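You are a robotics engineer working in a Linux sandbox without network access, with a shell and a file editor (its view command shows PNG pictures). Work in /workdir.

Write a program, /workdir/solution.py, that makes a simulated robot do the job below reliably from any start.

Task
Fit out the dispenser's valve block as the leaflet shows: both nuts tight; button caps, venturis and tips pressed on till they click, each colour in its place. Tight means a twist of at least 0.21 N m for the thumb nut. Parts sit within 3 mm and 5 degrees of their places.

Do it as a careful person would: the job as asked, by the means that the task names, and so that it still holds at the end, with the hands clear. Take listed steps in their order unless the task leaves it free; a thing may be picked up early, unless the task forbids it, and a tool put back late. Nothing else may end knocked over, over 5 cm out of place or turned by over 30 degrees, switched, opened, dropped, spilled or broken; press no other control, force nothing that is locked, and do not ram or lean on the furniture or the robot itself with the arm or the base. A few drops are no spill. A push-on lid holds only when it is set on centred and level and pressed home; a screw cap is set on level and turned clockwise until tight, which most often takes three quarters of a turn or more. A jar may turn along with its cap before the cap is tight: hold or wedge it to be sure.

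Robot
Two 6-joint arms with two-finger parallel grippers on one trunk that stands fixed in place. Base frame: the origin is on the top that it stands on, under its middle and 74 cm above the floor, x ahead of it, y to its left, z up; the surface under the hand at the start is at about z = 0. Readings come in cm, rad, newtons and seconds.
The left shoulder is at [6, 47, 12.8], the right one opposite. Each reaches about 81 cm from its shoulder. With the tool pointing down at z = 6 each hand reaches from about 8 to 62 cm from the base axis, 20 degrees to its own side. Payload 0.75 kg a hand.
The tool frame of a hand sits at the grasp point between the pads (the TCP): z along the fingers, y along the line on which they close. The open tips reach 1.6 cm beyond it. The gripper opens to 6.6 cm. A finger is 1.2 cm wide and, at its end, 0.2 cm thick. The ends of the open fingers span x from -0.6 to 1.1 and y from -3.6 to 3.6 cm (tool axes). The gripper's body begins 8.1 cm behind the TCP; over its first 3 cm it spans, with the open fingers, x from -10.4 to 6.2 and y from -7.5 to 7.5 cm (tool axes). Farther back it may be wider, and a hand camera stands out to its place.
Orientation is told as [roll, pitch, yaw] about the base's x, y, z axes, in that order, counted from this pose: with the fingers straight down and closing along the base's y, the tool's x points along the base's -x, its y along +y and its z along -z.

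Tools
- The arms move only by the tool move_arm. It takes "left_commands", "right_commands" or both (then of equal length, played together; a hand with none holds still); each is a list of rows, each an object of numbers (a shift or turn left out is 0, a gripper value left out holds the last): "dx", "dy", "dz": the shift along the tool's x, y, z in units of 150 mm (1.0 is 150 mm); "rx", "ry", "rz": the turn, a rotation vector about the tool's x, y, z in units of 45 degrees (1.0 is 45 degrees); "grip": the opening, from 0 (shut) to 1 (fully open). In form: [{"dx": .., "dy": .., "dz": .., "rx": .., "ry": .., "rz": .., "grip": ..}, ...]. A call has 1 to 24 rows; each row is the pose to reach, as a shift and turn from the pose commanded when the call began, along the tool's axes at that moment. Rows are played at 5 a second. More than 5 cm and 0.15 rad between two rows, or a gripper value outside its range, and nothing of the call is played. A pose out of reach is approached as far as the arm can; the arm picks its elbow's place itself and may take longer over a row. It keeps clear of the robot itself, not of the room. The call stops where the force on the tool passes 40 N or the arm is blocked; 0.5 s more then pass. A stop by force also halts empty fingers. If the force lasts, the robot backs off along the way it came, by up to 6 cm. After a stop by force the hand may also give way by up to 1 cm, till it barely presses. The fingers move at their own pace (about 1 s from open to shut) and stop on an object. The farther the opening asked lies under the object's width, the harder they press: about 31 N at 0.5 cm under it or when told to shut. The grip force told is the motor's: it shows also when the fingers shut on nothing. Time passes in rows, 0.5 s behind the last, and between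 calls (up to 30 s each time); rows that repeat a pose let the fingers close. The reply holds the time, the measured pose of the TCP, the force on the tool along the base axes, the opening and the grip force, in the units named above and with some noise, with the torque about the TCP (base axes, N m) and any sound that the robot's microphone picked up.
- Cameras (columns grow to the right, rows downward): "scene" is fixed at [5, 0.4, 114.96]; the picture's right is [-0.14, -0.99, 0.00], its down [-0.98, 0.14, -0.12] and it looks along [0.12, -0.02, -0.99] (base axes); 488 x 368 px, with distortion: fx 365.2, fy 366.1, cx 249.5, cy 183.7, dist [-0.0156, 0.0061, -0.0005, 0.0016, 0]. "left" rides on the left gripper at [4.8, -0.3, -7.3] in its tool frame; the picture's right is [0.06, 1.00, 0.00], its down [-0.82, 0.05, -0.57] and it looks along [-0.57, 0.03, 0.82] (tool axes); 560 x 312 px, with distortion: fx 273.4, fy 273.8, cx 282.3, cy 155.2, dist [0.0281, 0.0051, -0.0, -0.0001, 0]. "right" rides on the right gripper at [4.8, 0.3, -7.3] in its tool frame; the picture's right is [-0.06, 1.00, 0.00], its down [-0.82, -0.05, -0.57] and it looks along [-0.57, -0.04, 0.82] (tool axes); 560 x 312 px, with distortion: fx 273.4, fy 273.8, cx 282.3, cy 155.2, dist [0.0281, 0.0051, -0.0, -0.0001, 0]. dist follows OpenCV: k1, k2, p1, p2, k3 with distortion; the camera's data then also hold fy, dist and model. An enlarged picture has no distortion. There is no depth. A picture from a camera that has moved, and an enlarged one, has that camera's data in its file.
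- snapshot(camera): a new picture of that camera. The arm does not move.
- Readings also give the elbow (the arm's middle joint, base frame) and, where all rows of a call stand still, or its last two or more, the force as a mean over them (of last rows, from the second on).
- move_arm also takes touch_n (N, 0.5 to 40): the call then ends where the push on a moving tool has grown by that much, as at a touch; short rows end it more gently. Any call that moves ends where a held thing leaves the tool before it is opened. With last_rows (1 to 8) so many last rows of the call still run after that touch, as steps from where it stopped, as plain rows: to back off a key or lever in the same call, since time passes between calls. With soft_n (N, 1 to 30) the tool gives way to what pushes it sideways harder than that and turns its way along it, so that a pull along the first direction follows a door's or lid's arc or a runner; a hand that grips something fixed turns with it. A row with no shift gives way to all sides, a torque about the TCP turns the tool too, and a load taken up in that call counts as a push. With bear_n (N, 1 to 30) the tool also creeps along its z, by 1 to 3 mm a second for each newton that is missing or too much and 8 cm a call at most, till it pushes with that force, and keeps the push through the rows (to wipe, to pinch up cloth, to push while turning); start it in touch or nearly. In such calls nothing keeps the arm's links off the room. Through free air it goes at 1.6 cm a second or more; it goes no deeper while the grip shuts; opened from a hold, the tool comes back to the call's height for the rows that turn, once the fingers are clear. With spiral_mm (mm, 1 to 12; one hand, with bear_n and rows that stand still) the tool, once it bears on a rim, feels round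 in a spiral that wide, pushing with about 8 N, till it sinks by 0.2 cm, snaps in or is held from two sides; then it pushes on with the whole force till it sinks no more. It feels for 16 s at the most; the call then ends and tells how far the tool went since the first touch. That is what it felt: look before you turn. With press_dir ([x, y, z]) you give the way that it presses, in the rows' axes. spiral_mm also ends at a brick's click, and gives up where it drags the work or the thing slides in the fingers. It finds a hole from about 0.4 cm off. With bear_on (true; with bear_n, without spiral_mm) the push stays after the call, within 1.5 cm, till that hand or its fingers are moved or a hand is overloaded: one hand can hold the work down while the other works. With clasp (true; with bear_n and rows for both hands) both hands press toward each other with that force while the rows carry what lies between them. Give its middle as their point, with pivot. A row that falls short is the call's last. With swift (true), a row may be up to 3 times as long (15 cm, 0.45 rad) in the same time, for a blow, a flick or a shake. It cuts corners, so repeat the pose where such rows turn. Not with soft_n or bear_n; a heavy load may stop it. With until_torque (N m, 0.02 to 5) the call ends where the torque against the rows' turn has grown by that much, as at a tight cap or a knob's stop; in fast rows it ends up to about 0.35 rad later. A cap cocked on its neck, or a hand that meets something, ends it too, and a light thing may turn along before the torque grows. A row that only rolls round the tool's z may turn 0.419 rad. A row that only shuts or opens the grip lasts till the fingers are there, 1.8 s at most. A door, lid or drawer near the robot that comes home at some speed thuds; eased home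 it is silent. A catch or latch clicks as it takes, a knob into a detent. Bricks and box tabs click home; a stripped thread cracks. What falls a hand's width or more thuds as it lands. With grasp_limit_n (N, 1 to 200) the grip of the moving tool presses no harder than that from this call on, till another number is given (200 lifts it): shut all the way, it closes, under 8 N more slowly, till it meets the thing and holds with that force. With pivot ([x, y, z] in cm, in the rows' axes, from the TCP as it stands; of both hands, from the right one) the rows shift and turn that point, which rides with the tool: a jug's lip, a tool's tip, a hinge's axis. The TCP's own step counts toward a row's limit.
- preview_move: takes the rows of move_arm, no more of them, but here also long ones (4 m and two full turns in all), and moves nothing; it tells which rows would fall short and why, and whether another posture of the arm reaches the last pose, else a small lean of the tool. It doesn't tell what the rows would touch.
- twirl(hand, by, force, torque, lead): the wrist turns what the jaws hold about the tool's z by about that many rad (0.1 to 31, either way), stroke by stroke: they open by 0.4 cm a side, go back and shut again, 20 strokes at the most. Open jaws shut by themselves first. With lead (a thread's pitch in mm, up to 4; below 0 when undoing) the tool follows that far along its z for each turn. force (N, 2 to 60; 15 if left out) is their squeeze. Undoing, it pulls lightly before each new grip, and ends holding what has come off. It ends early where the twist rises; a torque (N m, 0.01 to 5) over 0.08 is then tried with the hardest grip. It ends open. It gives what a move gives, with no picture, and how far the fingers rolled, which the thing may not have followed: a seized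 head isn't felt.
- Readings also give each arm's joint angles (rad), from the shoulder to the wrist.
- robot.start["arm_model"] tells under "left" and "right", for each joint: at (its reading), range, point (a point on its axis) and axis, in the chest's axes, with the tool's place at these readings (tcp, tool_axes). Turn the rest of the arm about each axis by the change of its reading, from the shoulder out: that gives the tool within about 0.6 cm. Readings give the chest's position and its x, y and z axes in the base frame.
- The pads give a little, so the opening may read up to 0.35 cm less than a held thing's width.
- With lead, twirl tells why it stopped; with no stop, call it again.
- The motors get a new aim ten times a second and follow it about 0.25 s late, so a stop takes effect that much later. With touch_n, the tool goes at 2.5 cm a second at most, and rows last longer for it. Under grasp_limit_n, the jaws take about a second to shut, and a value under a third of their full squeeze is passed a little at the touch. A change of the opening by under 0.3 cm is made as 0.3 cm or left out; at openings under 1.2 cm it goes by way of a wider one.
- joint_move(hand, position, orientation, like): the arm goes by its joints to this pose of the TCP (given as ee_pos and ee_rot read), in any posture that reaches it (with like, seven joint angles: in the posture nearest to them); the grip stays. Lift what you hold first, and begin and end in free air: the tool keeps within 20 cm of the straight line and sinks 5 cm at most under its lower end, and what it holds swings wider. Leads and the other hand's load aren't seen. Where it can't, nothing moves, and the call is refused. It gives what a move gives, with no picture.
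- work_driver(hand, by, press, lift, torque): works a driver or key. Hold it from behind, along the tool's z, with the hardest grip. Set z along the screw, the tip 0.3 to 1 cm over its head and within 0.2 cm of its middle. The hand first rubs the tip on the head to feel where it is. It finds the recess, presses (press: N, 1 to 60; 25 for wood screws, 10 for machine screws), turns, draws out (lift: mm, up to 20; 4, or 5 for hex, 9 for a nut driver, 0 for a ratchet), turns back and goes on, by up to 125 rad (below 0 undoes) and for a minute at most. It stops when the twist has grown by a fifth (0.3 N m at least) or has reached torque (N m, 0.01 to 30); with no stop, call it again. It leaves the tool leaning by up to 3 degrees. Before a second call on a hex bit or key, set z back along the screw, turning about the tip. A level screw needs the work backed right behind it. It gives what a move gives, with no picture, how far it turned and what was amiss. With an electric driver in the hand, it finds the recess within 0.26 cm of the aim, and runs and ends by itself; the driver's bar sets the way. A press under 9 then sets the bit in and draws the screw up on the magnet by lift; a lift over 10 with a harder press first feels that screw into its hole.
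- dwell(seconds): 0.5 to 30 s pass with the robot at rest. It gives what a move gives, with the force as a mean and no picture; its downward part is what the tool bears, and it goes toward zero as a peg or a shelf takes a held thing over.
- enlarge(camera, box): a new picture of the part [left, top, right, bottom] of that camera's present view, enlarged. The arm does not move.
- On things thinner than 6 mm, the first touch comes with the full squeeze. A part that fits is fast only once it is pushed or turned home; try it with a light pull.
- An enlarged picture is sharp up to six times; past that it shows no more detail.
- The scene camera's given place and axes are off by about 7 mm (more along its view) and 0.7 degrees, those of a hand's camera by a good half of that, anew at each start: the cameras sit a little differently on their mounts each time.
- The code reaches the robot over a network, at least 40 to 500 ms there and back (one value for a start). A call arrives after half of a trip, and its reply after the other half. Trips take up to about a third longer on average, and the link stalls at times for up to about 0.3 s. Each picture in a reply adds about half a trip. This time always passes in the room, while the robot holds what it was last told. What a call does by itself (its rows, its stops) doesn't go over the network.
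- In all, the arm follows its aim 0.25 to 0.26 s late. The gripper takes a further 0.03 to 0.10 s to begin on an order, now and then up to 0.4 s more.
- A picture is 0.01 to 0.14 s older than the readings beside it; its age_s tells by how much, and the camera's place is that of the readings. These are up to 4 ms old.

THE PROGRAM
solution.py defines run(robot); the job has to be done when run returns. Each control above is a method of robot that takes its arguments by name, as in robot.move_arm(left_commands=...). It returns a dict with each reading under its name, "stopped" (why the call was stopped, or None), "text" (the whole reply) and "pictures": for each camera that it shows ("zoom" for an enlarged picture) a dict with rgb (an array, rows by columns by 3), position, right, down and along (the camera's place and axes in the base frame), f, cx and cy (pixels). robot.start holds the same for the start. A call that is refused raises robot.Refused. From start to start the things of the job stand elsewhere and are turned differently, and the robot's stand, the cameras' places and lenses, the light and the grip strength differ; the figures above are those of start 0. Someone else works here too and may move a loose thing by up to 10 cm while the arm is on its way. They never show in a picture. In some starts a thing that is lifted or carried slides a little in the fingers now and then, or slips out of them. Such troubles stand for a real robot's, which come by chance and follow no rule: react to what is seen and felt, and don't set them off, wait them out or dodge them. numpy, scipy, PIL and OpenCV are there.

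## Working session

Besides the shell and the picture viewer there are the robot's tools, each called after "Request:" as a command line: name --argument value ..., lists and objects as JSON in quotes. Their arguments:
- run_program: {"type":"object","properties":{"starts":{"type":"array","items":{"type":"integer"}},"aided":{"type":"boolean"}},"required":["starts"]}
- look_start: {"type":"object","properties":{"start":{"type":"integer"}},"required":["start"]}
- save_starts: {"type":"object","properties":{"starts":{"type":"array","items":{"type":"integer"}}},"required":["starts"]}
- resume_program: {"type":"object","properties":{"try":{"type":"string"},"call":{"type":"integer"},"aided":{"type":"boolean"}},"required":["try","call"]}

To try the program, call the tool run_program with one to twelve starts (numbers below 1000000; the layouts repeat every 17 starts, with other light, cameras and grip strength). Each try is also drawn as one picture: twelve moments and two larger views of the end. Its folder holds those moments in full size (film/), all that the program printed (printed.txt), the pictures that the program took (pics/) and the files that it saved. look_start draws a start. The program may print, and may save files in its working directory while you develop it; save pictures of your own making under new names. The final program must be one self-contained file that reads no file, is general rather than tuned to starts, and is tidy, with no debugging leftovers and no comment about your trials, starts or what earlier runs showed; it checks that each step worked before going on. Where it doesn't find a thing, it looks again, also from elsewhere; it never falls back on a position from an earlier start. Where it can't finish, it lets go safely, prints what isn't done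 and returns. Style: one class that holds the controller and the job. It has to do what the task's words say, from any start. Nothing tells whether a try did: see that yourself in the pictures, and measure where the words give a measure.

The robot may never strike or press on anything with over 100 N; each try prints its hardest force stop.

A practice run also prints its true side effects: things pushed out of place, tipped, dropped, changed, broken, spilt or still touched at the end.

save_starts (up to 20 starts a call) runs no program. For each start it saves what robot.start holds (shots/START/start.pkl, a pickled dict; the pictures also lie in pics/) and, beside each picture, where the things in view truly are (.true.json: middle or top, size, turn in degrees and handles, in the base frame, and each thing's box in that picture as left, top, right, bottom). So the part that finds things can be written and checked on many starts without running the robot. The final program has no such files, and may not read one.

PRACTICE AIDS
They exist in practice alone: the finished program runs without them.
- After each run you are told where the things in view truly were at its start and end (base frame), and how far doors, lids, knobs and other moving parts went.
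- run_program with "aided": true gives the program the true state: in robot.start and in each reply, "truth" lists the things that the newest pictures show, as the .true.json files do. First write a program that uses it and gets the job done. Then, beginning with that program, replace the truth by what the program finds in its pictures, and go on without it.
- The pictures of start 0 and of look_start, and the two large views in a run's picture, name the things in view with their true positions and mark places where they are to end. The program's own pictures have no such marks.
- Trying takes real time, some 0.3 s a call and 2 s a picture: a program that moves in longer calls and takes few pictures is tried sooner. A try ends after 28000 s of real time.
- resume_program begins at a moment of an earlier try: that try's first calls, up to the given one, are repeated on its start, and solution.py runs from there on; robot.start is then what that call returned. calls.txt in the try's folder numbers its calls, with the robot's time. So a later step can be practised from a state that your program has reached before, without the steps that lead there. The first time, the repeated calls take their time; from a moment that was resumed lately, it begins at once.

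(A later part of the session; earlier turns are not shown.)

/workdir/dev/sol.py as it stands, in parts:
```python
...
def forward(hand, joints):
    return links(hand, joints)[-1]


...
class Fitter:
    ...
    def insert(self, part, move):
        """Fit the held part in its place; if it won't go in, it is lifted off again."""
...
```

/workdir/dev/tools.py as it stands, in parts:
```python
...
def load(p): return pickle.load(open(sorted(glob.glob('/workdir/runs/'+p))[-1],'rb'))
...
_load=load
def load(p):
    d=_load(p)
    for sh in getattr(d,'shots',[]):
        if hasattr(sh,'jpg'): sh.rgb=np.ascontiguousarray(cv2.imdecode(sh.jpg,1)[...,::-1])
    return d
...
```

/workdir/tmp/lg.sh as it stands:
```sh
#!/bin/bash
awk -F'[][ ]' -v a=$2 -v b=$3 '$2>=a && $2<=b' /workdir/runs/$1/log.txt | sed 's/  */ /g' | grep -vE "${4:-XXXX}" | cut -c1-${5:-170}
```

View /workdir/tmp/a.png

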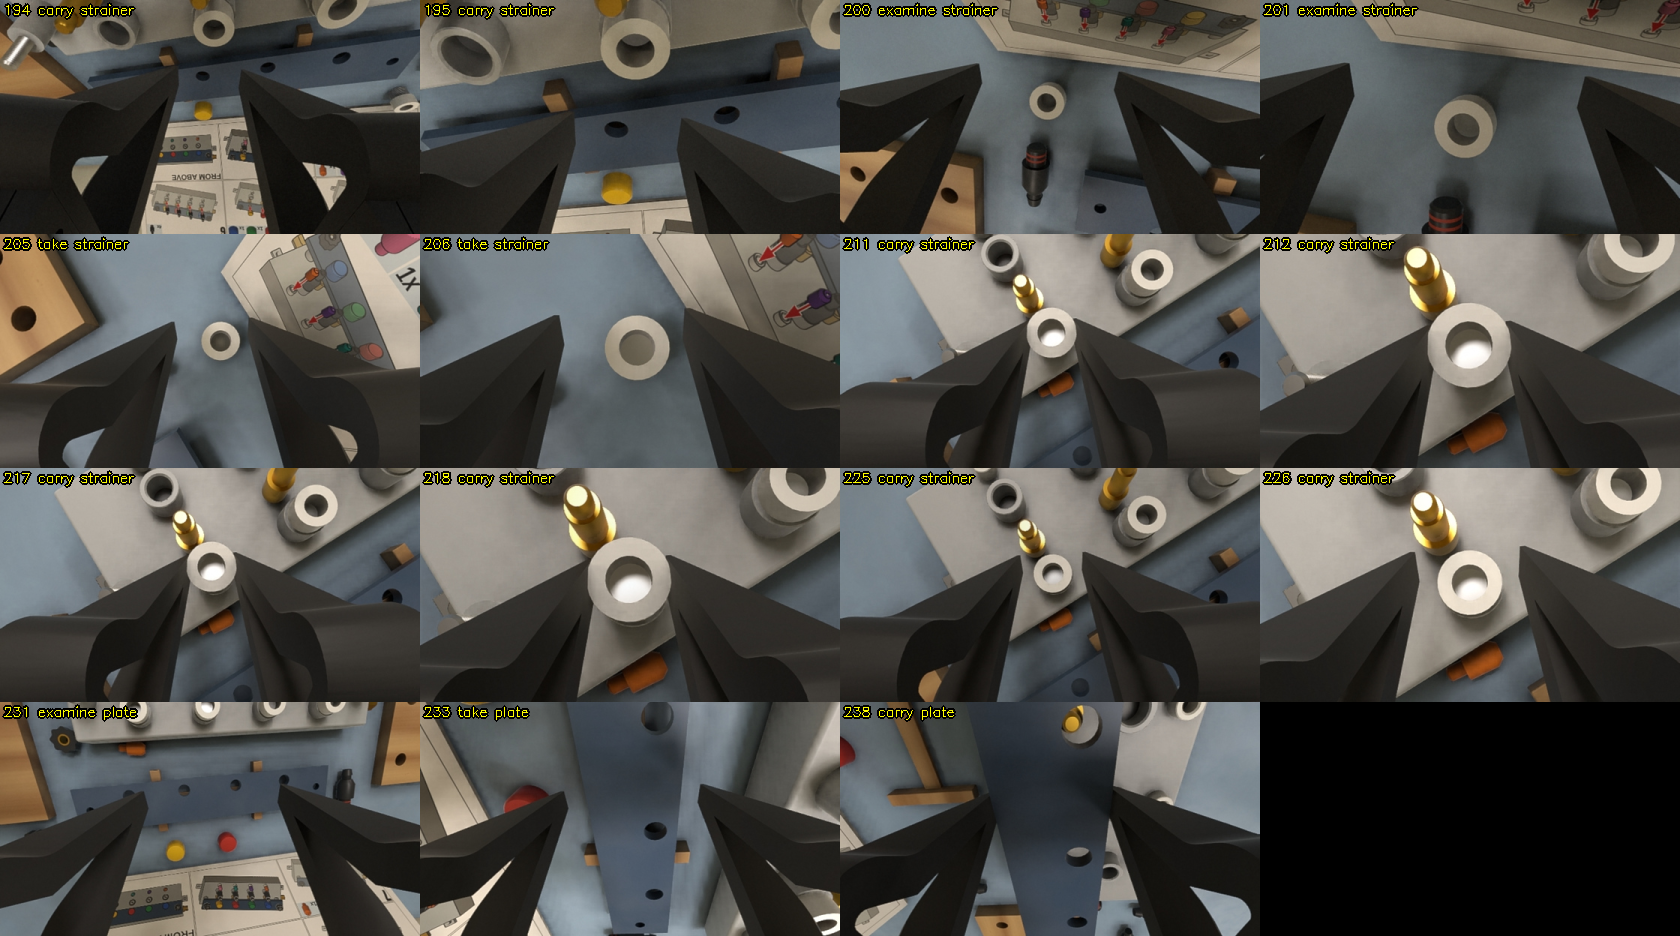

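```bash
cd /workdir && cat > tmp/jc.py <<'E'
import sys; sys.path.insert(0,'/workdir/dev')
from tools import *
np.set_printoptions(precision=2)
d=load(sys.argv[1]+'/D.pkl'); lo,hi=map(int,sys.argv[2:4]); ev=int(sys.argv[4]) if sys.argv[4:] else 99
for e in d.log:
    if lo<=e['call']<=hi:
        r=e['reply']; h=e.get('hand'); print(e['call'],e['name'],h,r['time'],'|',' / '.join(l for l in r['text'].splitlines() if not l.startswith(('left_','right_','chest','time')))[:300])
        if h:
            c=e['commands']; print('   q0',e['q0'],'n',len(c)); [print('     ',k,c[k],forward(h,c[k])[:3,3]) for k in list(range(0,len(c)-1,ev))+[len(c)-1]]; print('   q ',e['q'],forward(h,e['q'])[:3,3],r[h+'_joint angles'],r[h+'_contact_force'])
E
python tmp/jc.py 040_start79 196 204 4
```

```text
196 move_arm left 377.8 | left joints allow a turn about the tool's z of: [5.061, -1.047]
   q0 [ 1.22  1.05  0.26 -0.33  1.59  0.89] n 21
      0 [ 1.2   0.99  0.3  -0.31  1.55  0.93] [34.59 -9.24 14.31]
      4 [ 1.03  0.86  0.61 -0.13  1.32  1.23] [40.53 -6.17 12.41]
      8 [0.89 0.74 0.89 0.02 1.11 1.49] [44.85 -1.85 10.9 ]
      12 [0.76 0.63 1.15 0.17 0.92 1.73] [48.04  3.31  9.67]
      16 [0.64 0.53 1.39 0.3  0.74 1.96] [50.32  9.19  8.56]
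      20 [0.63 0.53 1.41 0.31 0.72 1.99] [50.47  9.87  7.72]
   q  [0.63 1.06 0.33 0.2  1.6  2.13] [53.35  7.56  8.17] [0.628, 1.199, 0.0, 0.054, 0.208, 1.738, 2.159] [10.1, -7.3, 3.5]
197 move_arm None 383.6 | left joints allow a turn about the tool's z of: [2.967, -2.967]
198 move_arm left 387.9 | left joints allow a turn about the tool's z of: [1.92, -4.014]
   q0 [0.63 1.06 0.33 0.2  1.6  2.13] n 40
      0 [0.63 0.98 0.35 0.2  1.62 2.14] [53.    7.79 12.42]
      4 [0.65 0.89 0.44 0.13 1.63 1.81] [51.9   8.53 14.88]
      8 [0.68 0.86 0.5  0.04 1.6  1.38] [51.65  8.85 14.56]
      12 [ 0.71  0.83  0.57 -0.05  1.58  0.96] [51.38  9.23 14.38]
      16 [ 0.74  0.8   0.63 -0.14  1.56  0.55] [51.12  9.62 14.35]
      20 [ 0.77  0.77  0.69 -0.23  1.53  0.13] [50.85 10.01 14.45]
      24 [ 0.8   0.74  0.75 -0.32  1.51 -0.28] [50.58 10.39 14.68]
      28 [ 0.82  0.71  0.81 -0.41  1.49 -0.68] [50.31 10.73 15.03]
      32 [ 0.85  0.68  0.86 -0.5   1.47 -1.08] [50.03 11.02 15.5 ]
      36 [ 0.86  0.75  1.04 -0.55  1.28 -1.11] [50.03 11.01  6.68]
      39 [ 0.86  0.74  1.04 -0.55  1.29 -1.11] [50.2  10.98  7.72]
   q  [ 0.85  0.97  0.35 -0.51  1.79 -1.31] [50.74 10.16 14.55] [0.853, 1.126, 0.0, 0.042, -0.531, 1.927, -1.386] [5.2, -5.7, 4.3]
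199 move_arm left 391.8 | left joints allow a turn about the tool's z of: [0.698, -5.411]
   q0 [ 0.85  0.97  0.35 -0.51  1.79 -1.31] n 14
      0 [ 0.85  0.93  0.36 -0.5   1.77 -1.36] [50.97 10.25 16.61]
      4 [ 0.82  0.9   0.5  -0.44  1.64 -1.76] [51.88  9.82 13.46]
      8 [ 0.8   0.88  0.65 -0.37  1.5  -2.18] [52.31  9.65 10.1 ]
      12 [ 0.79  0.87  0.71 -0.34  1.45 -2.34] [52.35  9.67  8.81]
      13 [ 0.79  0.88  0.7  -0.35  1.45 -2.34] [52.26  9.6   7.96]
   q  [ 0.79  1.07  0.37 -0.34  1.68 -2.4 ] [52.4   9.42  6.97] [0.791, 1.232, 0.0, 0.047, -0.349, 1.827, -2.457] [6.1, -6.5, 3.1]
202 move_arm left 400.2 | left joints allow a turn about the tool's z of: [1.571, -2.793] / stops so far: 1 / stopped in row 24 (left hand): the arm was blocked; the commanded pose is now the measured one
   q0 [ 0.79  1.07  0.37 -0.34  1.68 -2.4 ] n 31
      0 [ 0.79  1.    0.37 -0.34  1.7  -2.41] [52.22  9.68 11.12]
      4 [ 0.69  0.78  0.59 -0.3   1.7  -2.11] [52.69 15.68 16.84]
      8 [ 0.59  0.56  0.84 -0.25  1.68 -1.75] [51.82 22.46 20.69]
      12 [ 0.48  0.35  1.08 -0.2   1.66 -1.4 ] [49.21 29.06 23.51]
      16 [ 0.37  0.14  1.32 -0.15  1.64 -1.05] [45.1  35.02 25.17]
      20 [ 0.26 -0.07  1.56 -0.1   1.62 -0.71] [39.84 39.97 25.59]
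      24 [ 0.16 -0.27  1.8  -0.05  1.6  -0.36] [33.87 43.66 24.76]
      28 [ 0.05 -0.48  2.03 -0.01  1.58 -0.02] [27.67 45.99 22.68]
      30 [ 0.04 -0.5   2.06 -0.    1.58  0.02] [26.99 46.18 22.41]
   q  [ 0.2   0.67  0.35 -0.12  2.06 -0.56] [55.49 39.39 28.43] [0.195, 0.817, 0.0, 0.056, -0.136, 2.21, -0.585] [7.9, -1.5, 7.0]
203 move_arm None 405.8 | right joints allow a turn about the tool's z of: [0.0, -5.934] / stops so far: 1
204 move_arm right 406.9 | right joints allow a turn about the tool's z of: [0.0, -5.934] / stops so far: 1
   q0 [ 0.08 -0.49  2.05 -0.06  1.54  0.11] n 26
      0 [ 0.1  -0.45  2.   -0.06  1.52  0.19] [ 29.72 -45.74  23.08]
      4 [ 0.27 -0.14  1.68 -0.03  1.4   0.78] [ 40.55 -38.03  24.72]
      8 [ 0.43  0.16  1.37 -0.01  1.29  1.35] [ 48.66 -27.36  23.91]
      12 [0.59 0.44 1.07 0.02 1.18 1.9 ] [ 53.03 -15.02  21.05]
      16 [0.74 0.72 0.78 0.04 1.07 2.44] [53.3  -2.42 16.6 ]
      20 [0.9  1.   0.49 0.07 0.97 2.96] [49.53  9.1  11.02]
      24 [0.91 1.11 0.42 0.07 0.92 2.99] [49.68 10.58  6.66]
      25 [0.9  1.09 0.43 0.07 0.92 2.99] [49.83 10.45  7.77]
   q  [0.91 1.12 0.41 0.07 0.94 2.99] [49.57 10.4   6.03] [0.906, 1.126, 0.0, 0.405, 0.068, 0.939, 2.993] [-0.8, -0.1, -0.1]
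```

```bash
cd /workdir && cat > tmp/el.py <<'E'
import sys,glob,pickle; sys.path.insert(0,'/workdir/dev')
from tools import _load
import numpy as np
for pat in sys.argv[1:]:
  for p in sorted(glob.glob('/workdir/runs/'+pat+'/D.pkl')):
    d=_load(p.split('runs/')[1]); out=[]
    for e in d.log:
        h=e.get('hand')
        if h:
            q=e['reply'][h+'_joint angles']; c=e['commands'][:,2].min(); dev=np.abs(np.delete(q,2)-e['commands'][-1]).max()
            if q[3]<0.33 or c<0.33 or dev>0.15 and not e['reply']['stopped'] and 'short by' not in e['reply']['text']: out.append((e['call'],h[0],round(float(c),2),q[3],round(float(dev),2)))
    if out: print(p.split('/')[-2],out[:6],len(out))
E
python tmp/el.py '037*' '039*' '040*'; bash tmp/lg.sh 040_start68 686 716 "in hand|block 0|push|nudge" 250; python tmp/jc.py 040_start68 694 694 3
```

```text
037_start45 [(210, 'l', 0.31, 0.34, 0.03)] 1
037_start51 [(184, 'l', 0.26, 0.276, 0.02)] 1
037_start54 [(735, 'l', 0.18, 0.213, 0.03), (738, 'l', 0.24, 2.058, 0.01)] 2
039_start64 [(211, 'l', 0.36, 0.328, 0.06)] 1
040_start68 [(224, 'l', 0.19, 0.264, 0.07), (227, 'l', 0.31, 0.377, 0.04)] 2
040_start75 [(873, 'l', 0.34, 0.297, 0.06), (876, 'l', 0.31, 2.061, 0.01)] 2
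040_start79 [(193, 'l', 0.27, 0.222, 0.05), (196, 'l', 0.3, 0.054, 1.36), (198, 'l', 0.35, 0.042, 1.0), (199, 'l', 0.36, 0.047, 0.66), (202, 'l', 0.37, 0.056, 2.0)] 5
[686 1167] on seat 0.74 239 0.24
[686 1167] EXAMINE venturi/black[36.3 14. 1.1]L-15:0.79
[690 1178] revise - [] + []
[690 1178] identify True venturi/black[36.2 13.7 1.1]L-21:0.79 [-0.03 0.2 0. ] [0.88, 0.6, 0.5]
[690 1178] identify False venturi/black[37.1 14.7 2.9]L-15:0.55 [0. 0. 0.] [0.51, 0.4, 0.3]
[690 1178] identify False venturi/black[30.3 13.9 1.1]L90:0.68 [0. 0. 0.] [0.52, 0.4]
[690 1178] PLAN venturi/black[36.2 13.7 1.1]L-21:0.79 NONE 1.4s
[690 1178] EXAMINE venturi/black[37.1 14.7 2.9]L-15:0.55
[693 1184] revise - [] + []
[693 1184] identify True venturi/black[36.1 13.7 1.1]L-21:0.79 [-0.02 -0. 0. ] [0.92, 0.6, 0.5]
[693 1184] identify True venturi/black[36.1 13.7 1.1]L-21:0.55 [-0.74 -0.31 -1.8 ] [0.94, 0.7, 0.6]
[693 1184] PLAN venturi/black[36.1 13.7 1.1]L-21:0.75 left 6.8 45 open 3.0 way 20 turn 0 put 45 [16. 0. 0.] [0. 0. 1.] None 0.3s
[694 1191] TEXT move_arm None left hand out of reach, approached as far as the arm can: row 15 (row 15: joint 5 at its end (1 is at the shoulder); short by 0.6 cm and 0.105 rad)
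[694 1191] NOTE travel failed left [37.6 13.17 3.92] [37.43 12.52 12.65]
[694 1191] take loose [] [0. 0. 0.] w 2.96 0.0 [-3.3, 2.6, -0.7]
[694 1191] PLAN venturi/black[36.1 13.7 1.1]L-21:0.75 left 6.8 45 open 3.0 way 20 turn 0 put 45 [16. 10. 0.] [0. 0. 1.] None 0.4s
[697 1198] TEXT move_arm None left hand out of reach, approached as far as the arm can: row 20 (row 20: joint 5 at its end (1 is at the shoulder); short by 0.2 cm and 0.052 rad)
[697 1198] NOTE travel failed left [37.16 13.34 4.39] [37.76 11.92 12.03]
[697 1198] take loose [] [0. 0. 0.] w 2.96 0.1 [-0.4, 0.7, -0.5]
[697 1198] PLAN venturi/black[36.1 13.7 1.1]L-21:0.75 left 9.4 45 open 3.0 way 20 turn 0 put 45 [16. 0. 0.] [0. 0. 1.] None 0.3s
[700 1204] TEXT move_arm None left hand out of reach, approached as far as the arm can: row 11 (row 11: joint 5 at its end (1 is at the shoulder); short by 0.2 cm and 0.122 rad)
[700 1204] NOTE travel failed left [37.6 13.17 3.92] [37.41 12.06 12.79]
[700 1204] take loose [] [0. 0. 0.] w 2.96 0.2 [0.1, 0.4, 1.3]
[700 1204] PLAN venturi/black[36.1 13.7 1.1]L-21:0.75 left 9.5 45 open 3.0 way 20 turn 0 put 45 [16. 10. 0.] [0. 0. 1.] None 0.4s
[703 1210] TEXT move_arm None left hand out of reach, approached as far as the arm can: row 18 (row 18: joint 5 at its end (1 is at the shoulder); short by 0.2 cm and 0.105 rad)
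[703 1210] NOTE travel failed left [37.16 13.34 4.39] [37.5 12.04 11.91]
[703 1210] take loose [] [0. 0. 0.] w 2.96 0.0 [1.0, -0.3, 2.6]
[703 1210] PLAN venturi/black[36.1 13.7 1.1]L-21:0.75 left 9.9 0 open 6.6 way 0 turn 0 put 15 [16. 7.2 1.13] [0. 1. 0.] None 0.4s
[712 1223] take held [0.92] [0.01 0. 0. ] w 5.5 24.1 [-1.0, 0.1, -1.2]
694 move_arm left 1191.2 | left hand out of reach, approached as far as the arm can: row 15 (row 15: joint 5 at its end (1 is at the shoulder); short by 0.6 cm and 0.105 rad) / left joints allow a turn about the tool's z of: [3.491, -2.443]
   q0 [0.67 0.48 1.39 0.32 1.46 1.63] n 21
      0 [0.67 0.44 1.34 0.32 1.51 1.65] [37.29 14.39 12.44]
      3 [0.68 0.49 1.16 0.32 1.72 1.54] [37.14 14.06 15.76]
      6 [0.69 0.6  1.01 0.33 1.87 1.25] [37.22 13.5  15.3 ]
      9 [0.7  0.71 0.85 0.33 2.02 0.96] [37.19 13.2  14.77]
      12 [0.71 0.82 0.7  0.34 2.16 0.67] [37.07 13.16 14.18]
      15 [0.71 0.97 0.59 0.32 2.26 0.46] [37.28 13.41 10.08]
      18 [0.71 1.09 0.57 0.3  2.26 0.42] [37.34 13.84  5.27]
      20 [0.71 1.07 0.57 0.3  2.25 0.43] [37.46 13.84  5.94]
   q  [0.71 0.84 0.7  0.34 2.18 0.57] [37.01 13.45 13.27] [0.707, 0.845, 0.0, 0.702, 0.337, 2.18, 0.569] [-3.3, 2.6, -0.7]
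```

```bash
cd /workdir && ls dev dev/parts && wc -l dev/parts/* && ps aux | grep -c memlog; cat solution.py
```

```text
dev:
__pycache__
base.py
brief.py
build.py
dbg.py
drop.py
drop_data.py
ed.py
parts
sol.py
sol_v1.py
sol_v2.py
tools.py
vis0.py
wrap.py

dev/parts:
00_head.py
10_geom.py
20_motion.py
30_see.py
40_find.py
45_close.py
50_plan.py
60_hands.py
70_job.py
90_tail.py
    93 dev/parts/00_head.py
   414 dev/parts/10_geom.py
   295 dev/parts/20_motion.py
   284 dev/parts/30_see.py
   208 dev/parts/40_find.py
   256 dev/parts/45_close.py
   136 dev/parts/50_plan.py
   191 dev/parts/60_hands.py
    96 dev/parts/70_job.py
     4 dev/parts/90_tail.py
  1977 total
1
import sys
sys.path.insert(0,'/workdir/dev')
from dbg import *
def run(robot): full(robot)
```

```bash
cd /workdir && cat dev/parts/00_head.py dev/parts/10_geom.py
```

```text
"""Fits out the dispenser's valve block: strainers, plate, nuts, caps, venturis, tips.

Lengths are in cm, angles in rad, poses are 4 x 4 matrices in the base frame.  A round
part's frame has its origin in the middle of the end that goes down and z along its axis.
"""
import itertools
from types import SimpleNamespace

import cv2
import numpy as np
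from scipy.optimize import least_squares
from scipy.spatial.transform import Rotation

# The arms.
SIDE = {'left': 1.0, 'right': -1.0}
OTHER = {'left': 'right', 'right': 'left'}
SHOULDER = {hand: np.array([6.0, 47.0 * side, 12.8]) for hand, side in SIDE.items()}
UPPER_ARM, ELBOW_SET, FOREARM, HAND = np.hypot(6, 30), np.arctan2(6, 30), 30.0, 19.97
JOINT_LOW = np.array([-1.08, -0.9, 0.42, -2.9, 0.4, -2.95])
JOINT_HIGH = np.array([1.29, 1.17, 2.75, 2.9, 2.12, 2.95])
FINGERS_DOWN = np.diag([-1.0, 1.0, -1.0])
OPEN = 6.6
PAD_X = 0.33
SAG = np.array([0, 2.6, 2.06, 12, 7.5, 0]) * 1e-3
GIVE = np.array([4, 3.0, 3.0, 12, 7.5, 15]) * 1e-3
FRICTION = np.array([2.5, 0, 5, 2, 2.5, 3.5]) * 1e-3
LOAD_FRICTION = np.array([0, 1.9, 0, 0, 0, 0]) * 1e-3
PICTURE = (560, 312)

# The valve block: origin on its top under the middle of the stems, x to the rear.
COLUMNS = (9.9, 3.3, -3.3, -9.9)
BLOCK_HEIGHT = 4.0
BLOCK_BODY = ((-8.57, -16.42, -BLOCK_HEIGHT), (4.89, 16.42, 0.0))
SOCKETS = {'tip': (-6.93, 0.78, 0.42, 1.11), 'venturi': (-3.63, 1.225, 0.83, 1.6),
           'strainer': (2.685, 1.28, 0.93, 1.58)}
STEM = [(0.835, 0), (0.835, 1.63), (0.56, 1.63), (0.56, 3.92), (0.4, 3.92), (0.4, 4.55), (0.28, 4.75)]
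STUDS = ((1.3, 14.62), (1.3, -14.62))
STUD = [(0.9, 0), (0.9, 2.88), (0.32, 2.88), (0.32, 5.08)]
BLOCK_LUGS = (((-3.2, -19, -BLOCK_HEIGHT), (-0.5, 19, -2.4)), ((1.1, 0, -3.0), (3.1, 18.6, -0.8)))
# The plate (origin in the middle of its underside), the rests under it, and the boards.
PLATE_BODY = ((-2.7, -16.2, 0), (2.7, 16.2, 0.8))
PLATE_HOLES = [(-1.3, y, 0.7) for y in COLUMNS] + [(0, y, 0.405) for _, y in STUDS]
REST_HEIGHT = 1.4
RESTS = [((-4.1, y - 0.7, -REST_HEIGHT), (4.1, y + 0.7, 0)) for y in (-6.45, 6.45)]
BOARD_BODY = ((-7.5, -10, 0), (7.5, 10, 1.8))
# The leaflet (origin in the middle of its lower edge), the leaning box that holds its easel,
# and a wider one that the arm keeps out of.
LEAFLET_WIDTH, LEAFLET_LEAN = 21, 0.53
EASEL, EASEL_BERTH = ((-0.2, -21.4, 0), (16.5, 21.4, 34)), ((-1.5, -22.8, 8), (16.5, 22.8, 36))
# How far the bench runs behind the block and to its sides.
BENCH = (42, 61.5)

# The round parts: outline (radius, z), further circles (radius, z), and the colours they show.
PROFILES = {
    'strainer': [(0.76, 0), (0.9, 0.18), (0.9, 1.5), (1.15, 1.5), (1.15, 2.7)],
    'nut': [(1.0, 0), (1.0, 0.3), (1.35, 0.3), (1.35, 1.5)],
    'cap': [(1.3, 0), (1.3, 1.52), (1.15, 1.75)],
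    'venturi': [(0.645, 0), (0.79, 0.15), (0.79, 1.5), (1.135, 1.5), (1.135, 3.5), (0.735, 4.2), (0.585, 4.2),
                (0.585, 4.8), (0.705, 4.8), (0.537, 5.6)],
    'tip': [(0.28, 0), (0.4, 0.14), (0.4, 1.0), (0.75, 1.0), (0.75, 2.6), (0.44, 3.0)]}
CIRCLES = {'strainer': [(0.635, 2.7)], 'cap': [(0.41, 0)],
           'venturi': [(0.8, z) for z in (0.43, 0.61, 0.88, 1.06)] + [(0.372, 5.6)], 'tip': []}
# Where a part is held: the z on its axis, and the tool's z at which that point lies.
HOLDS = {'strainer': (2.0, 1.15), 'nut': (0.8, 1.05), 'cap': (0.88, 1.0), 'venturi': (2.5, 0.95),
         'tip': (1.8, 1.25), 'plate': (0.25, 0.9)}
# How far above its seat a part first meets it.
ENTRY = {'strainer': 1.5, 'plate': 2.2, 'nut': 1.4, 'cap': 0.85, 'venturi': 1.5, 'tip': 1.0}
# How much wider than a part the fingers open (freely, in a tight place), how far from it they pause,
# and the cost of putting it down on its way.
SLACKS, HOVER, DETOUR = (1.3, 0.7), 2.5, 1.5
# Ways to take a part: the extra cost, the fingers' slack, whether they reach less deep, how far askew.
TAKES = ((0, SLACKS[0], False, 0), (0.5, SLACKS[1], False, 0), (1.5, SLACKS[0], True, 0), (2, SLACKS[1], True, 0),
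         (3.5, SLACKS[0] + 0.3, False, 0.45), (3.5, SLACKS[0] + 0.3, False, -0.45))
# Circles of another colour, how likely each kind is to stand, to lie and to stand on its head,
# and its tilt when it lies.
MARKS = {'nut': [(0.5, 0), (0.5, 1.5)], 'venturi': [(0.82, 0.55), (0.82, 0.95)]}
STANCES = {'strainer': (1, 0.85, 0.85), 'nut': (1, 0.85, 0.98), 'cap': (1, 0.94, 0.98),
           'venturi': (0.85, 1, 0), 'tip': (0.7, 1, 0.8)}
LYING = dict.fromkeys(STANCES, np.pi / 2) | {'strainer': 1.43}
# The leaflet's steps in their order, and what goes where, from left to right.
COLOURS = {'strainer': ['pale'] * 4, 'plate': ['slate'], 'nut': ['black'] * 2,
           'cap': ['blue', 'green', 'red', 'yellow'], 'venturi': ['black'] * 4,
           'tip': ['orange', 'purple', 'teal', 'pink']}
SNAPPING = ('cap', 'venturi', 'tip')
# The nuts: how far above its seat the thread takes, its pitch, the angle from lobe to lobe,
# and the twists (N m) at which a nut counts as snug and to which it is then tightened.
THREAD, PITCH, LOBE, SNUG, TIGHT = 0.75, 0.127, np.pi / 4, 0.12, 0.36
# Hue (degrees), its spread, and the range of saturation, once the block looks grey.
HUES = {'blue': (221, 16, 0.48, 1), 'green': (135, 24, 0.33, 1), 'red': (5, 11, 0.55, 1),
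        'yellow': (46, 11, 0.68, 1), 'orange': (24, 10, 0.7, 1), 'purple': (276, 28, 0.33, 1),
        'teal': (178, 15, 0.42, 1), 'pink': (336, 20, 0.2, 0.65)}


def pose(place=(0, 0, 0), turn=(0, 0, 0)):
    """Poses from places and rotation vectors (either may be a stack)."""
    place, turn = np.broadcast_arrays(np.asarray(place, float), np.asarray(turn, float))
    out = np.zeros(place.shape[:-1] + (4, 4))
    turns = Rotation.from_rotvec(np.array(turn).reshape(-1, 3)).as_matrix()
    out[..., :3, :3] = turns.reshape(place.shape + (3,))
    out[..., :3, 3] = place
    out[..., 3, 3] = 1
    return out


def spin(axis, angle):
    """Poses that turn about the x (0), y (1) or z (2) axis."""
    angle = np.asarray(angle, float)
    out = np.zeros(angle.shape + (4, 4)) + np.eye(4)
    i, j = (axis + 1) % 3, (axis + 2) % 3
    out[..., i, i] = out[..., j, j] = np.cos(angle)
    out[..., j, i] = np.sin(angle)
    out[..., i, j] = -np.sin(angle)
    return out


def inverse(frame):
    return np.linalg.inv(frame)


def twist(frame):
    """A pose as six numbers: its place and its rotation vector."""
    turn = Rotation.from_matrix(frame[..., :3, :3]).as_rotvec()
    return np.concatenate([frame[..., :3, 3], turn], -1)


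def apply(frame, points):
    return np.asarray(points) @ np.swapaxes(frame[..., :3, :3], -1, -2) + frame[..., None, :3, 3]


def lifted(frame, height):
    return pose((0, 0, height)) @ frame


def between(start, end, count):
    """Poses along the straight way from one pose to another."""
    steps = np.linspace(0, twist(inverse(start) @ end), count)
    return start @ pose(steps[:, :3], steps[:, 3:])


def norm(vectors):
    return np.linalg.norm(vectors, axis=-1)


def links(hand, joints):
    """The frames of the six joints and of the tool."""
    q, mirror = np.moveaxis(np.asarray(joints), -1, 0), -SIDE[hand]
    steps = (pose(SHOULDER[hand]) @ spin(2, mirror * q[0]), spin(1, q[1] + ELBOW_SET),
             pose((0, 0, UPPER_ARM)) @ spin(1, q[2] - ELBOW_SET),
             pose((0, 0, FOREARM)) @ spin(2, mirror * q[3]), spin(1, q[4]),
             spin(2, mirror * q[5]), pose((0, 0, HAND)))
    return list(itertools.accumulate(steps, np.matmul))


def forward(hand, joints):
    return links(hand, joints)[-1]


def backward(hand, tool):
    """Joint angles for tool poses, elbow up and wrist bent down; a far pose stretches the arm."""
    mirror = -SIDE[hand]
    wrist = tool[..., :3, 3] - HAND * tool[..., :3, 2] - SHOULDER[hand]
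    waist = np.arctan2(wrist[..., 1], wrist[..., 0])
    cosine = (norm(wrist) ** 2 - UPPER_ARM ** 2 - FOREARM ** 2) / (2 * UPPER_ARM * FOREARM)
    bend = np.arccos(np.clip(cosine, -1, 1))
    lean = (np.arctan2(norm(wrist[..., :2]), wrist[..., 2])
            - np.arctan2(FOREARM * np.sin(bend), UPPER_ARM + FOREARM * np.cos(bend)))
    rest = spin(1, -lean - bend) @ spin(2, -waist) @ tool
    return np.stack([mirror * waist, lean - ELBOW_SET, bend + ELBOW_SET,
                     mirror * np.arctan2(rest[..., 1, 2], rest[..., 0, 2]),
                     np.arccos(np.clip(rest[..., 2, 2], -1, 1)),
                     mirror * np.arctan2(rest[..., 2, 1], -rest[..., 2, 0])], -1)


def torques(hand, joints, point, force, reach=6):
    """Joint torques (N m) of a force (N) at a point that the first `reach` joints carry."""
    frames, out = links(hand, joints), np.zeros(np.shape(joints))
    for k in range(reach):
        axis = frames[k][..., :3, 1] if k in (1, 2, 4) else -SIDE[hand] * frames[k][..., :3, 2]
        out[..., k] = (axis * np.cross(point - frames[k][..., :3, 3], force)).sum(-1) / 100
    return out


def weight(hand, joints):
    """Joint torques of the arm's own weight."""
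    frames = links(hand, joints)
    masses = ((1, (0, 0, 15), 7.8), (2, (0, 0, 15), 6.9), (5, (-1, 0, 9), 8.8))
    return sum(torques(hand, joints, (frames[k] @ pose(at))[..., :3, 3], (0, 0, -load), k + 1)
               for k, at, load in masses)


def solid(frame, half, rounding=0.0):
    """An obstacle: a box about a frame, its upright edges rounded (fully: a cylinder)."""
    return SimpleNamespace(frame=frame, half=np.array(half, float), rounding=rounding,
                           extent=np.abs(frame[:3, :3]) @ half)


def crate(frame, corners):
    low, high = np.array(corners, float)
    return solid(frame @ pose((low + high) / 2), (high - low) / 2)


def drums(frame, profile):
    """Cylinders that enclose a turned profile."""
    walls = []
    for (r0, z0), (r1, z1) in zip(profile, profile[1:]):
        if walls and z1 > z0 and abs(walls[-1][0] - max(r0, r1)) < 0.17:
            walls[-1] = max(walls[-1][0], r0, r1), walls[-1][1], z1
        elif z1 > z0:
            walls.append((max(r0, r1), z0, z1))
    return [solid(frame @ pose((0, 0, (z0 + z1) / 2)), (r, r, (z1 - z0) / 2), r) for r, z0, z1 in walls]


def gaps(points, solids, most=3.0):
    """The distance from each point to the nearest of the solids, up to `most`."""
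    flat = np.ascontiguousarray(np.reshape(points, (-1, 3)).T)
    out, low, high = np.full(flat.shape[1], most), flat.min(1, initial=np.inf), flat.max(1, initial=-np.inf)
    for body in solids:
        centre, extent = body.frame[:3, 3], body.extent + most
        if (centre + extent < low).any() or (centre - extent > high).any():
            continue
        near = np.flatnonzero(flat[2] < centre[2] + extent[2])
        for k in (1, 0):
            near = near[np.abs(flat[k, near] - centre[k]) < extent[k]]
        x, y, top = np.abs(body.frame[:3, :3].T @ (flat[:, near] - centre[:, None])) - body.half[:, None]
        x, y = x + body.rounding, y + body.rounding
        side = np.hypot(np.maximum(x, 0), np.maximum(y, 0)) + np.minimum(np.maximum(x, y), 0) - body.rounding
        gap = np.hypot(np.maximum(side, 0), np.maximum(top, 0)) + np.minimum(np.maximum(side, top), 0)
        out[near] = np.minimum(out[near], gap)
    return out.reshape(np.shape(points)[:-1])


def finger(width, side, depths):
    """Points round a finger's cross sections at these tool z."""
    stations, points = (-4.8, -4.0, 1.63), []
    for z in depths:
        back, front, inner, outer = (np.interp(z, stations, row) for row in (
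            (-2.6, -1.7, -0.14), (2.6, 2.0, 0.83), (0.4, 0.38, 0.0), (2.6, 2.35, 0.15)))
        across = np.linspace(back, front, 3 + int((front - back) / 1.6))
        points += [(x, side * (width / 2 + y), z) for x in across for y in (inner, outer)]
        points += [(x, side * (width / 2 + (inner + outer) / 2), z) for x in (back, front) if outer > 1]
    return np.array(points)


def hand_points(width):
    """Points on the hand in the tool frame, and the extra room that each of them needs."""
    depths = np.linspace(1.63, -4.8, 10)
    body = [(x, y, -6.2) for x in (-2.2, 0, 2.2) for y in np.linspace(-7.5, 7.5, 11)]
    rim = ((3.8, -6.4), (5.3, -6.7), (6.2, -7.7), (6.2, -10), (-4, -8.1), (-5.2, -8.1), (-6.4, -8.1),
           (-7.7, -8.3), (-9, -9.6), (-10.4, -11), (-9, -14), (4, -14), (-4, -19), (4, -19), (0, -24))
    body += [(x, y, z) for x, z in rim for y in (-2.3, 0, 2.3)]
    points = np.vstack([finger(width, 1, depths), finger(width, -1, depths), body])
    return points, np.interp(points[:, 2], (-7, -2, 1.63), (0.5, 0.1, 0))


def shape(lathes=(), boxes=(), rings=(), lines=(), cores=()):
    """Something to be seen: turned profiles (x, y, [(radius, z), ...]), boxes (low, high), further
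    circles (x, y, radius, z), further lines (start, end), and walls that hide but don't show."""
    rings, shoulders, walls, lines = list(rings), [], [], list(lines)
    for x, y, profile in lathes:
        legs = np.diff([(0, profile[0][1]), *profile, (0, profile[-1][1])], axis=0)
        slopes = np.arctan2(legs[:, 1], legs[:, 0])
        for step, before, after in zip(profile, slopes, slopes[1:]):
            rings += [(x, y, *step)] * bool(abs(after - before) > 0.83)
            shoulders += [(x, y, *step, before, after)] * bool(0 < after - before <= 0.83)
        walls += [(x, y, *a, *b) for a, b in zip(profile, profile[1:]) if b[1] > a[1]]
    for low, high in boxes:
        corners = list(itertools.product(*zip(low, high)))
        lines += [(a, b) for a, b in itertools.combinations(corners, 2)
                  if np.count_nonzero(np.subtract(a, b)) == 1]
    return SimpleNamespace(rings=rings + shoulders, sides=walls, walls=np.reshape([*walls, *cores], (-1, 6)),
                           lines=np.array(lines, float), boxes=np.array(boxes, float))


def circle(radius, z, count=16):
    angle = np.arange(count) * 2 * np.pi / count
    return np.c_[radius * np.cos(angle), radius * np.sin(angle), np.full(count, z)]


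def grid(x, y, step):
    """Level points a step apart, up to so far from the origin along x and y."""
    rows = [step * np.arange(-round(most / step), round(most / step) + 1) for most in (x, y, 0)]
    return np.stack(np.meshgrid(*rows), -1).reshape(-1, 3)


def nut_shape():
    """The thumb nut: a knob with eight lobes on a round collar, and a brass bush through both."""
    _, (collar, step), _, (_, top) = PROFILES['nut']
    radii = 1.305 - 0.115 * np.cos(np.arange(48) * np.pi / 3)
    rims = [circle(radii, z, 48) for z in (step, top)]
    form = shape(rings=[(0, 0, collar, 0)] + [(0, 0, r, z) for r in (0.43, 0.59) for z in (0, top)] * 2,
                 lines=[line for rim in rims for line in zip(rim, np.roll(rim, 1, 0))],
                 cores=[(0, 0, collar, 0, collar, step), (0, 0, radii.min(), step, radii.min(), top)])
    form.sides = shape([(0, 0, PROFILES['nut'])]).sides
    return form


def outline(form, eye, step):
    """Points and directions of the edges and outlines of a shape, as seen from the eye."""
    lines = list(form.lines)
    for x, y, r0, z0, r1, z1 in form.sides:
        view = eye - (x, y, z0)
        cosine = (r0 + (r1 - r0) / (z1 - z0) * view[2]) / max(norm(view[:2]), 1e-6)
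        for sign in (1, -1) if abs(cosine) < 0.97 else ():
            angle = np.arctan2(view[1], view[0]) + sign * np.arccos(cosine)
            lines.append(np.array([(x + r * np.cos(angle), y + r * np.sin(angle), z)
                                   for r, z in ((r0, z0), (r1, z1))]))
    points, ways = [], []
    for a, b in lines:
        count = int(np.clip(norm(b - a) / step, 1, 50))
        points.append(a + (np.arange(count)[:, None] + 0.5) / count * (b - a))
        ways.append(np.tile((b - a) / norm(b - a), (count, 1)))
    for x, y, r, z, *slopes in form.rings:
        angle = np.linspace(0, 2 * np.pi, max(int(2 * np.pi * r / step), 8), endpoint=False)
        if slopes:  # a rounded shoulder shows only where one of its sides is turned away
            outward = (eye[0] - x) * np.cos(angle) + (eye[1] - y) * np.sin(angle) - r
            angle = angle[np.prod([outward * np.sin(a) - (eye[2] - z) * np.cos(a) for a in slopes], 0) < 0]
        points.append(np.stack([x + r * np.cos(angle), y + r * np.sin(angle), z + 0 * angle], 1))
        ways.append(np.stack([-np.sin(angle), np.cos(angle), 0 * angle], 1))
    return np.vstack(points), np.vstack(ways)


def hidden(form, points, eye, slack=0.03):
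    """Which points the shape hides from the eye (all in the shape's frame)."""
    ray = eye - points
    ray[np.abs(ray) < 1e-9] = 1e-9
    x, y, r0, z0, r1, z1 = form.walls.T[:, :, None]
    ends = (z0 + slack / 3 - points[:, 2]) / ray[:, 2], (z1 - slack / 3 - points[:, 2]) / ray[:, 2]
    near, far = np.maximum(np.minimum(*ends), 0), np.minimum(np.maximum(*ends), 1)
    slope = (r1 - r0) / (z1 - z0)
    radius, growth = r0 - slack + slope * (points[:, 2] - z0), slope * ray[:, 2]
    dx, dy = points[:, 0] - x, points[:, 1] - y
    a = ray[:, 0] ** 2 + ray[:, 1] ** 2 - growth ** 2
    b = dx * ray[:, 0] + dy * ray[:, 1] - radius * growth
    c = dx ** 2 + dy ** 2 - radius ** 2
    nearest = np.clip(-b / np.where(np.abs(a) < 1e-9, 1e-9, a), near, far)
    depth = np.minimum.reduce([(a * t + 2 * b) * t + c for t in (near, far, nearest)])
    out = ((near < far) & (depth < 0)).any(0)
    for low, high in form.boxes:
        ends = (low + slack - points) / ray, (high - slack - points) / ray
        out |= np.maximum(np.minimum(*ends).max(1), 0) < np.minimum(np.maximum(*ends).min(1), 1)
    return out


def project(shot, points):
    """Pixels of points of the base frame."""
    local = apply(inverse(shot.camera), points)
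    return local[:, :2] / np.maximum(local[:, 2:], 0.5) * shot.f + shot.centre


def cell_of(pixels):
    """Columns and rows of the picture for these pixels."""
    return np.clip(np.round(pixels), 0, np.subtract(PICTURE, 1)).astype(int).T


def on_level(shot, pixels, height):
    """Where the rays through these pixels meet a level plane."""
    flat = (np.asarray(pixels, float) - shot.centre) / shot.f
    rays = np.concatenate([flat, np.ones_like(flat[..., :1])], -1) @ shot.camera[:3, :3].T
    eye = shot.camera[:3, 3]
    return eye + rays * (height - eye[2]) / np.minimum(rays[..., 2:], -0.05)


def hulls(shot, form, frame):
    """The outlines in the picture of each wall of a turned shape."""
    angle = np.linspace(0, 2 * np.pi, 20, endpoint=False)
    x, y, r0, z0, r1, z1 = form.walls.T[:, :, None]
    rims = np.concatenate([np.stack([x + r * np.cos(angle), y + r * np.sin(angle), z + 0 * angle], -1)
                           for r, z in ((r0, z0), (r1, z1))], 1)
    return project(shot, apply(frame, rims.reshape(-1, 3))).reshape(len(rims), -1, 2)


def fill(mask, groups, value=1):
    """Paint the convex hull of each group of pixels."""
    for pixels in groups:
        if len(pixels) > 2:
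            corners = cv2.convexHull(np.clip(pixels * 16, -1e6, 1e6).round().astype(np.int32))
            cv2.fillConvexPoly(mask, corners, value, shift=4)
    return mask


def grain(tone):
    """For each pixel, the doubled angle of the edge's normal, as a vector of up to unit length."""
    gx, gy = (cv2.Sobel(np.log(tone + 20), cv2.CV_32F, *order) / 4 for order in ((1, 0), (0, 1)))
    xx, xy, yy = (cv2.transform(a * b, np.ones((1, 3))) for a, b in ((gx, gx), (gx, gy), (gy, gy)))
    return np.dstack([xx - yy, 2 * xy]) / (xx + yy + 0.08 ** 2)[..., None]


def disc(radius):
    return cv2.getStructuringElement(cv2.MORPH_ELLIPSE, (2 * max(int(radius), 1) + 1,) * 2)


def opened(mask, radius):
    """A mask without the specks and threads that are thinner than a disc."""
    return cv2.morphologyEx(np.uint8(mask), cv2.MORPH_OPEN, disc(radius))


def middle(kind, frame):
    return frame[..., :3, 3] + frame[..., :3, 2] * LENGTH[kind] / 2


def resting(kind, place, tilt, heading=0.0):
    """A part that stands (tilt 0), lies (a right angle) or stands on its head at a place on a surface."""
    height = RADIUS[kind] if abs(np.cos(tilt)) < 0.5 else LENGTH[kind] / 2
    return lifted(pose(place), height) @ spin(2, heading) @ spin(1, tilt) @ pose((0, 0, -LENGTH[kind] / 2))


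def stances(kind):
    """The tilts and headings in which a part may rest."""
    return [(tilt, heading * np.pi / 12) for tilt, odds in zip((0, LYING[kind], np.pi), STANCES[kind])
            for heading in range(24 if tilt == LYING[kind] else odds > 0)]


def flipped(kind, frame, eye):
    """A part the other way round, resting where its bulk looks the same from the eye."""
    if kind == 'plate':
        return frame @ spin(2, np.pi)
    about = pose(apply(frame, [(0, 0, HOLDS[kind][0])])[0])
    other = about @ spin(2 * lies(frame), np.pi) @ inverse(about) @ frame
    ray = middle(kind, other) - eye
    return pose(ray * (middle(kind, frame) - middle(kind, other))[2] / ray[2]) @ other


def turned(kind, frame, angle):
    """A part turned about the upright through its middle."""
    about = pose(middle(kind, frame))
    return about @ spin(2, angle) @ inverse(about) @ frame


def likelihood(kind, frame):
    """How likely a part is to rest in this stance."""
    return STANCES[kind][1 - round(frame[2, 2])] if kind in STANCES else 1


def surface(body):
    """Points all over an obstacle."""
    angle = np.arange(12) * np.pi / 6 + np.pi / 12
    way = np.c_[np.cos(angle), np.sin(angle)]
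    rim = np.sign(way) * (body.half[:2] - body.rounding) + way * body.rounding
    rim = np.linspace(rim, np.roll(rim, 1, 0), 12).reshape(-1, 2)
    return apply(body.frame, np.vstack([np.c_[rim, np.full(len(rim), z)]
                                        for z in np.linspace(-1, 1, 9) * body.half[2]]))


PARK = {hand: pose((27, 46 * side, 22), (0, np.pi, 0)) for hand, side in SIDE.items()}
BLOCK_POSTS = ([(x, y, [(r, 0), (r, top)]) for x, r, _, top in SOCKETS.values() for y in COLUMNS]
               + [(0, y, STEM) for y in COLUMNS] + [(x, y, STUD) for x, y in STUDS])
BLOCK = shape(BLOCK_POSTS, [BLOCK_BODY],
              [(x, y, bore, top) for x, _, bore, top in SOCKETS.values() for y in COLUMNS])
PLATE = shape(boxes=[PLATE_BODY], rings=[(*hole, PLATE_BODY[1][2]) for hole in PLATE_HOLES])
BOARD = shape(boxes=[BOARD_BODY])
LEAFLET = shape(lines=[((0, -LEAFLET_WIDTH, 0), (0, LEAFLET_WIDTH, 0))]
                + [((0, y, 0), (8 * np.tan(LEAFLET_LEAN), y, 8)) for y in (-LEAFLET_WIDTH, LEAFLET_WIDTH)])
ROBOT = [solid(pose(), (5.5, 5.5, 60), 5.5)] + [
    solid(pose((*place[:2], 0)), (r, r, top), r) for place in SHOULDER.values() for r, top in ((11.7, 1.2), (7, 12))]
FORMS = {kind: shape([(0, 0, PROFILES[kind])], rings=[(0, 0, *ring) for ring in rings])
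         for kind, rings in CIRCLES.items()} | {'plate': PLATE, 'nut': nut_shape()}
FACES = FORMS | {'nut': shape([(0, 0, PROFILES['nut'])])}
RADIUS = {kind: max(r for r, _ in profile) for kind, profile in PROFILES.items()} | {'plate': PLATE_BODY[1][0]}
LENGTH = {kind: profile[-1][1] for kind, profile in PROFILES.items()} | {'plate': PLATE_BODY[1][2]}


def grips(kind):
    """Tool poses in a part's frame, and the part's width between the fingers for each."""
    height, depth = HOLDS[kind]
    angles = np.radians(np.arange(-180, 180, 7.5))
    pads = pose((-PAD_X * (0.6 if kind == 'nut' else 1), 0, -depth))
    heights = height + (0.3 if kind == 'strainer' else 0.15) * np.cos(angles)
    across = pose(np.outer(heights, (0, 0, 1))) @ spin(1, np.pi + angles) @ pads
    if kind == 'plate':
        holds = np.concatenate([spin(2, turn) @ across for turn in (np.pi / 2, -np.pi / 2)])
        return holds, np.full(len(holds), 2 * RADIUS[kind])
    along = pose((0, 0, LENGTH[kind] / 2)) @ spin(0, np.array([1, -1]) * np.pi / 2) @ pads
    return np.concatenate([across, along]), np.r_[np.full(len(across), 2 * RADIUS[kind]), [LENGTH[kind]] * 2]


def new_part(kind, colour, frame=None, merit=0.0):
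    """A part as far as it is known.  Its state is loose, held, seated or gone."""
    return SimpleNamespace(kind=kind, colour=colour, frame=frame, merit=merit, state='loose', examined=False,
                           doubts=0, setbacks=0, trail=[])


def centre_of(part):
    return middle(part.kind, part.frame)


def lies(frame):
    return abs(frame[2, 2]) < 0.7


def on_block(part):
    return centre_of(part)[2] > BLOCK_HEIGHT + 0.3


def bodies(parts):
    """These parts as obstacles."""
    return [body for part in parts for body in (
        [crate(part.frame, PLATE_BODY)] if part.kind == 'plate' else drums(part.frame, PROFILES[part.kind]))]


def skin(kind):
    """Points on a part, in its own frame."""
    if kind == 'plate':
        (x0, y0, z0), (x1, y1, _) = PLATE_BODY
        return np.array([(x, y, z0) for x in np.linspace(x0, x1, 4) for y in np.linspace(y0, y1, 25)])
    return np.vstack([circle(r, z, 8) for r, z in PROFILES[kind]])
```

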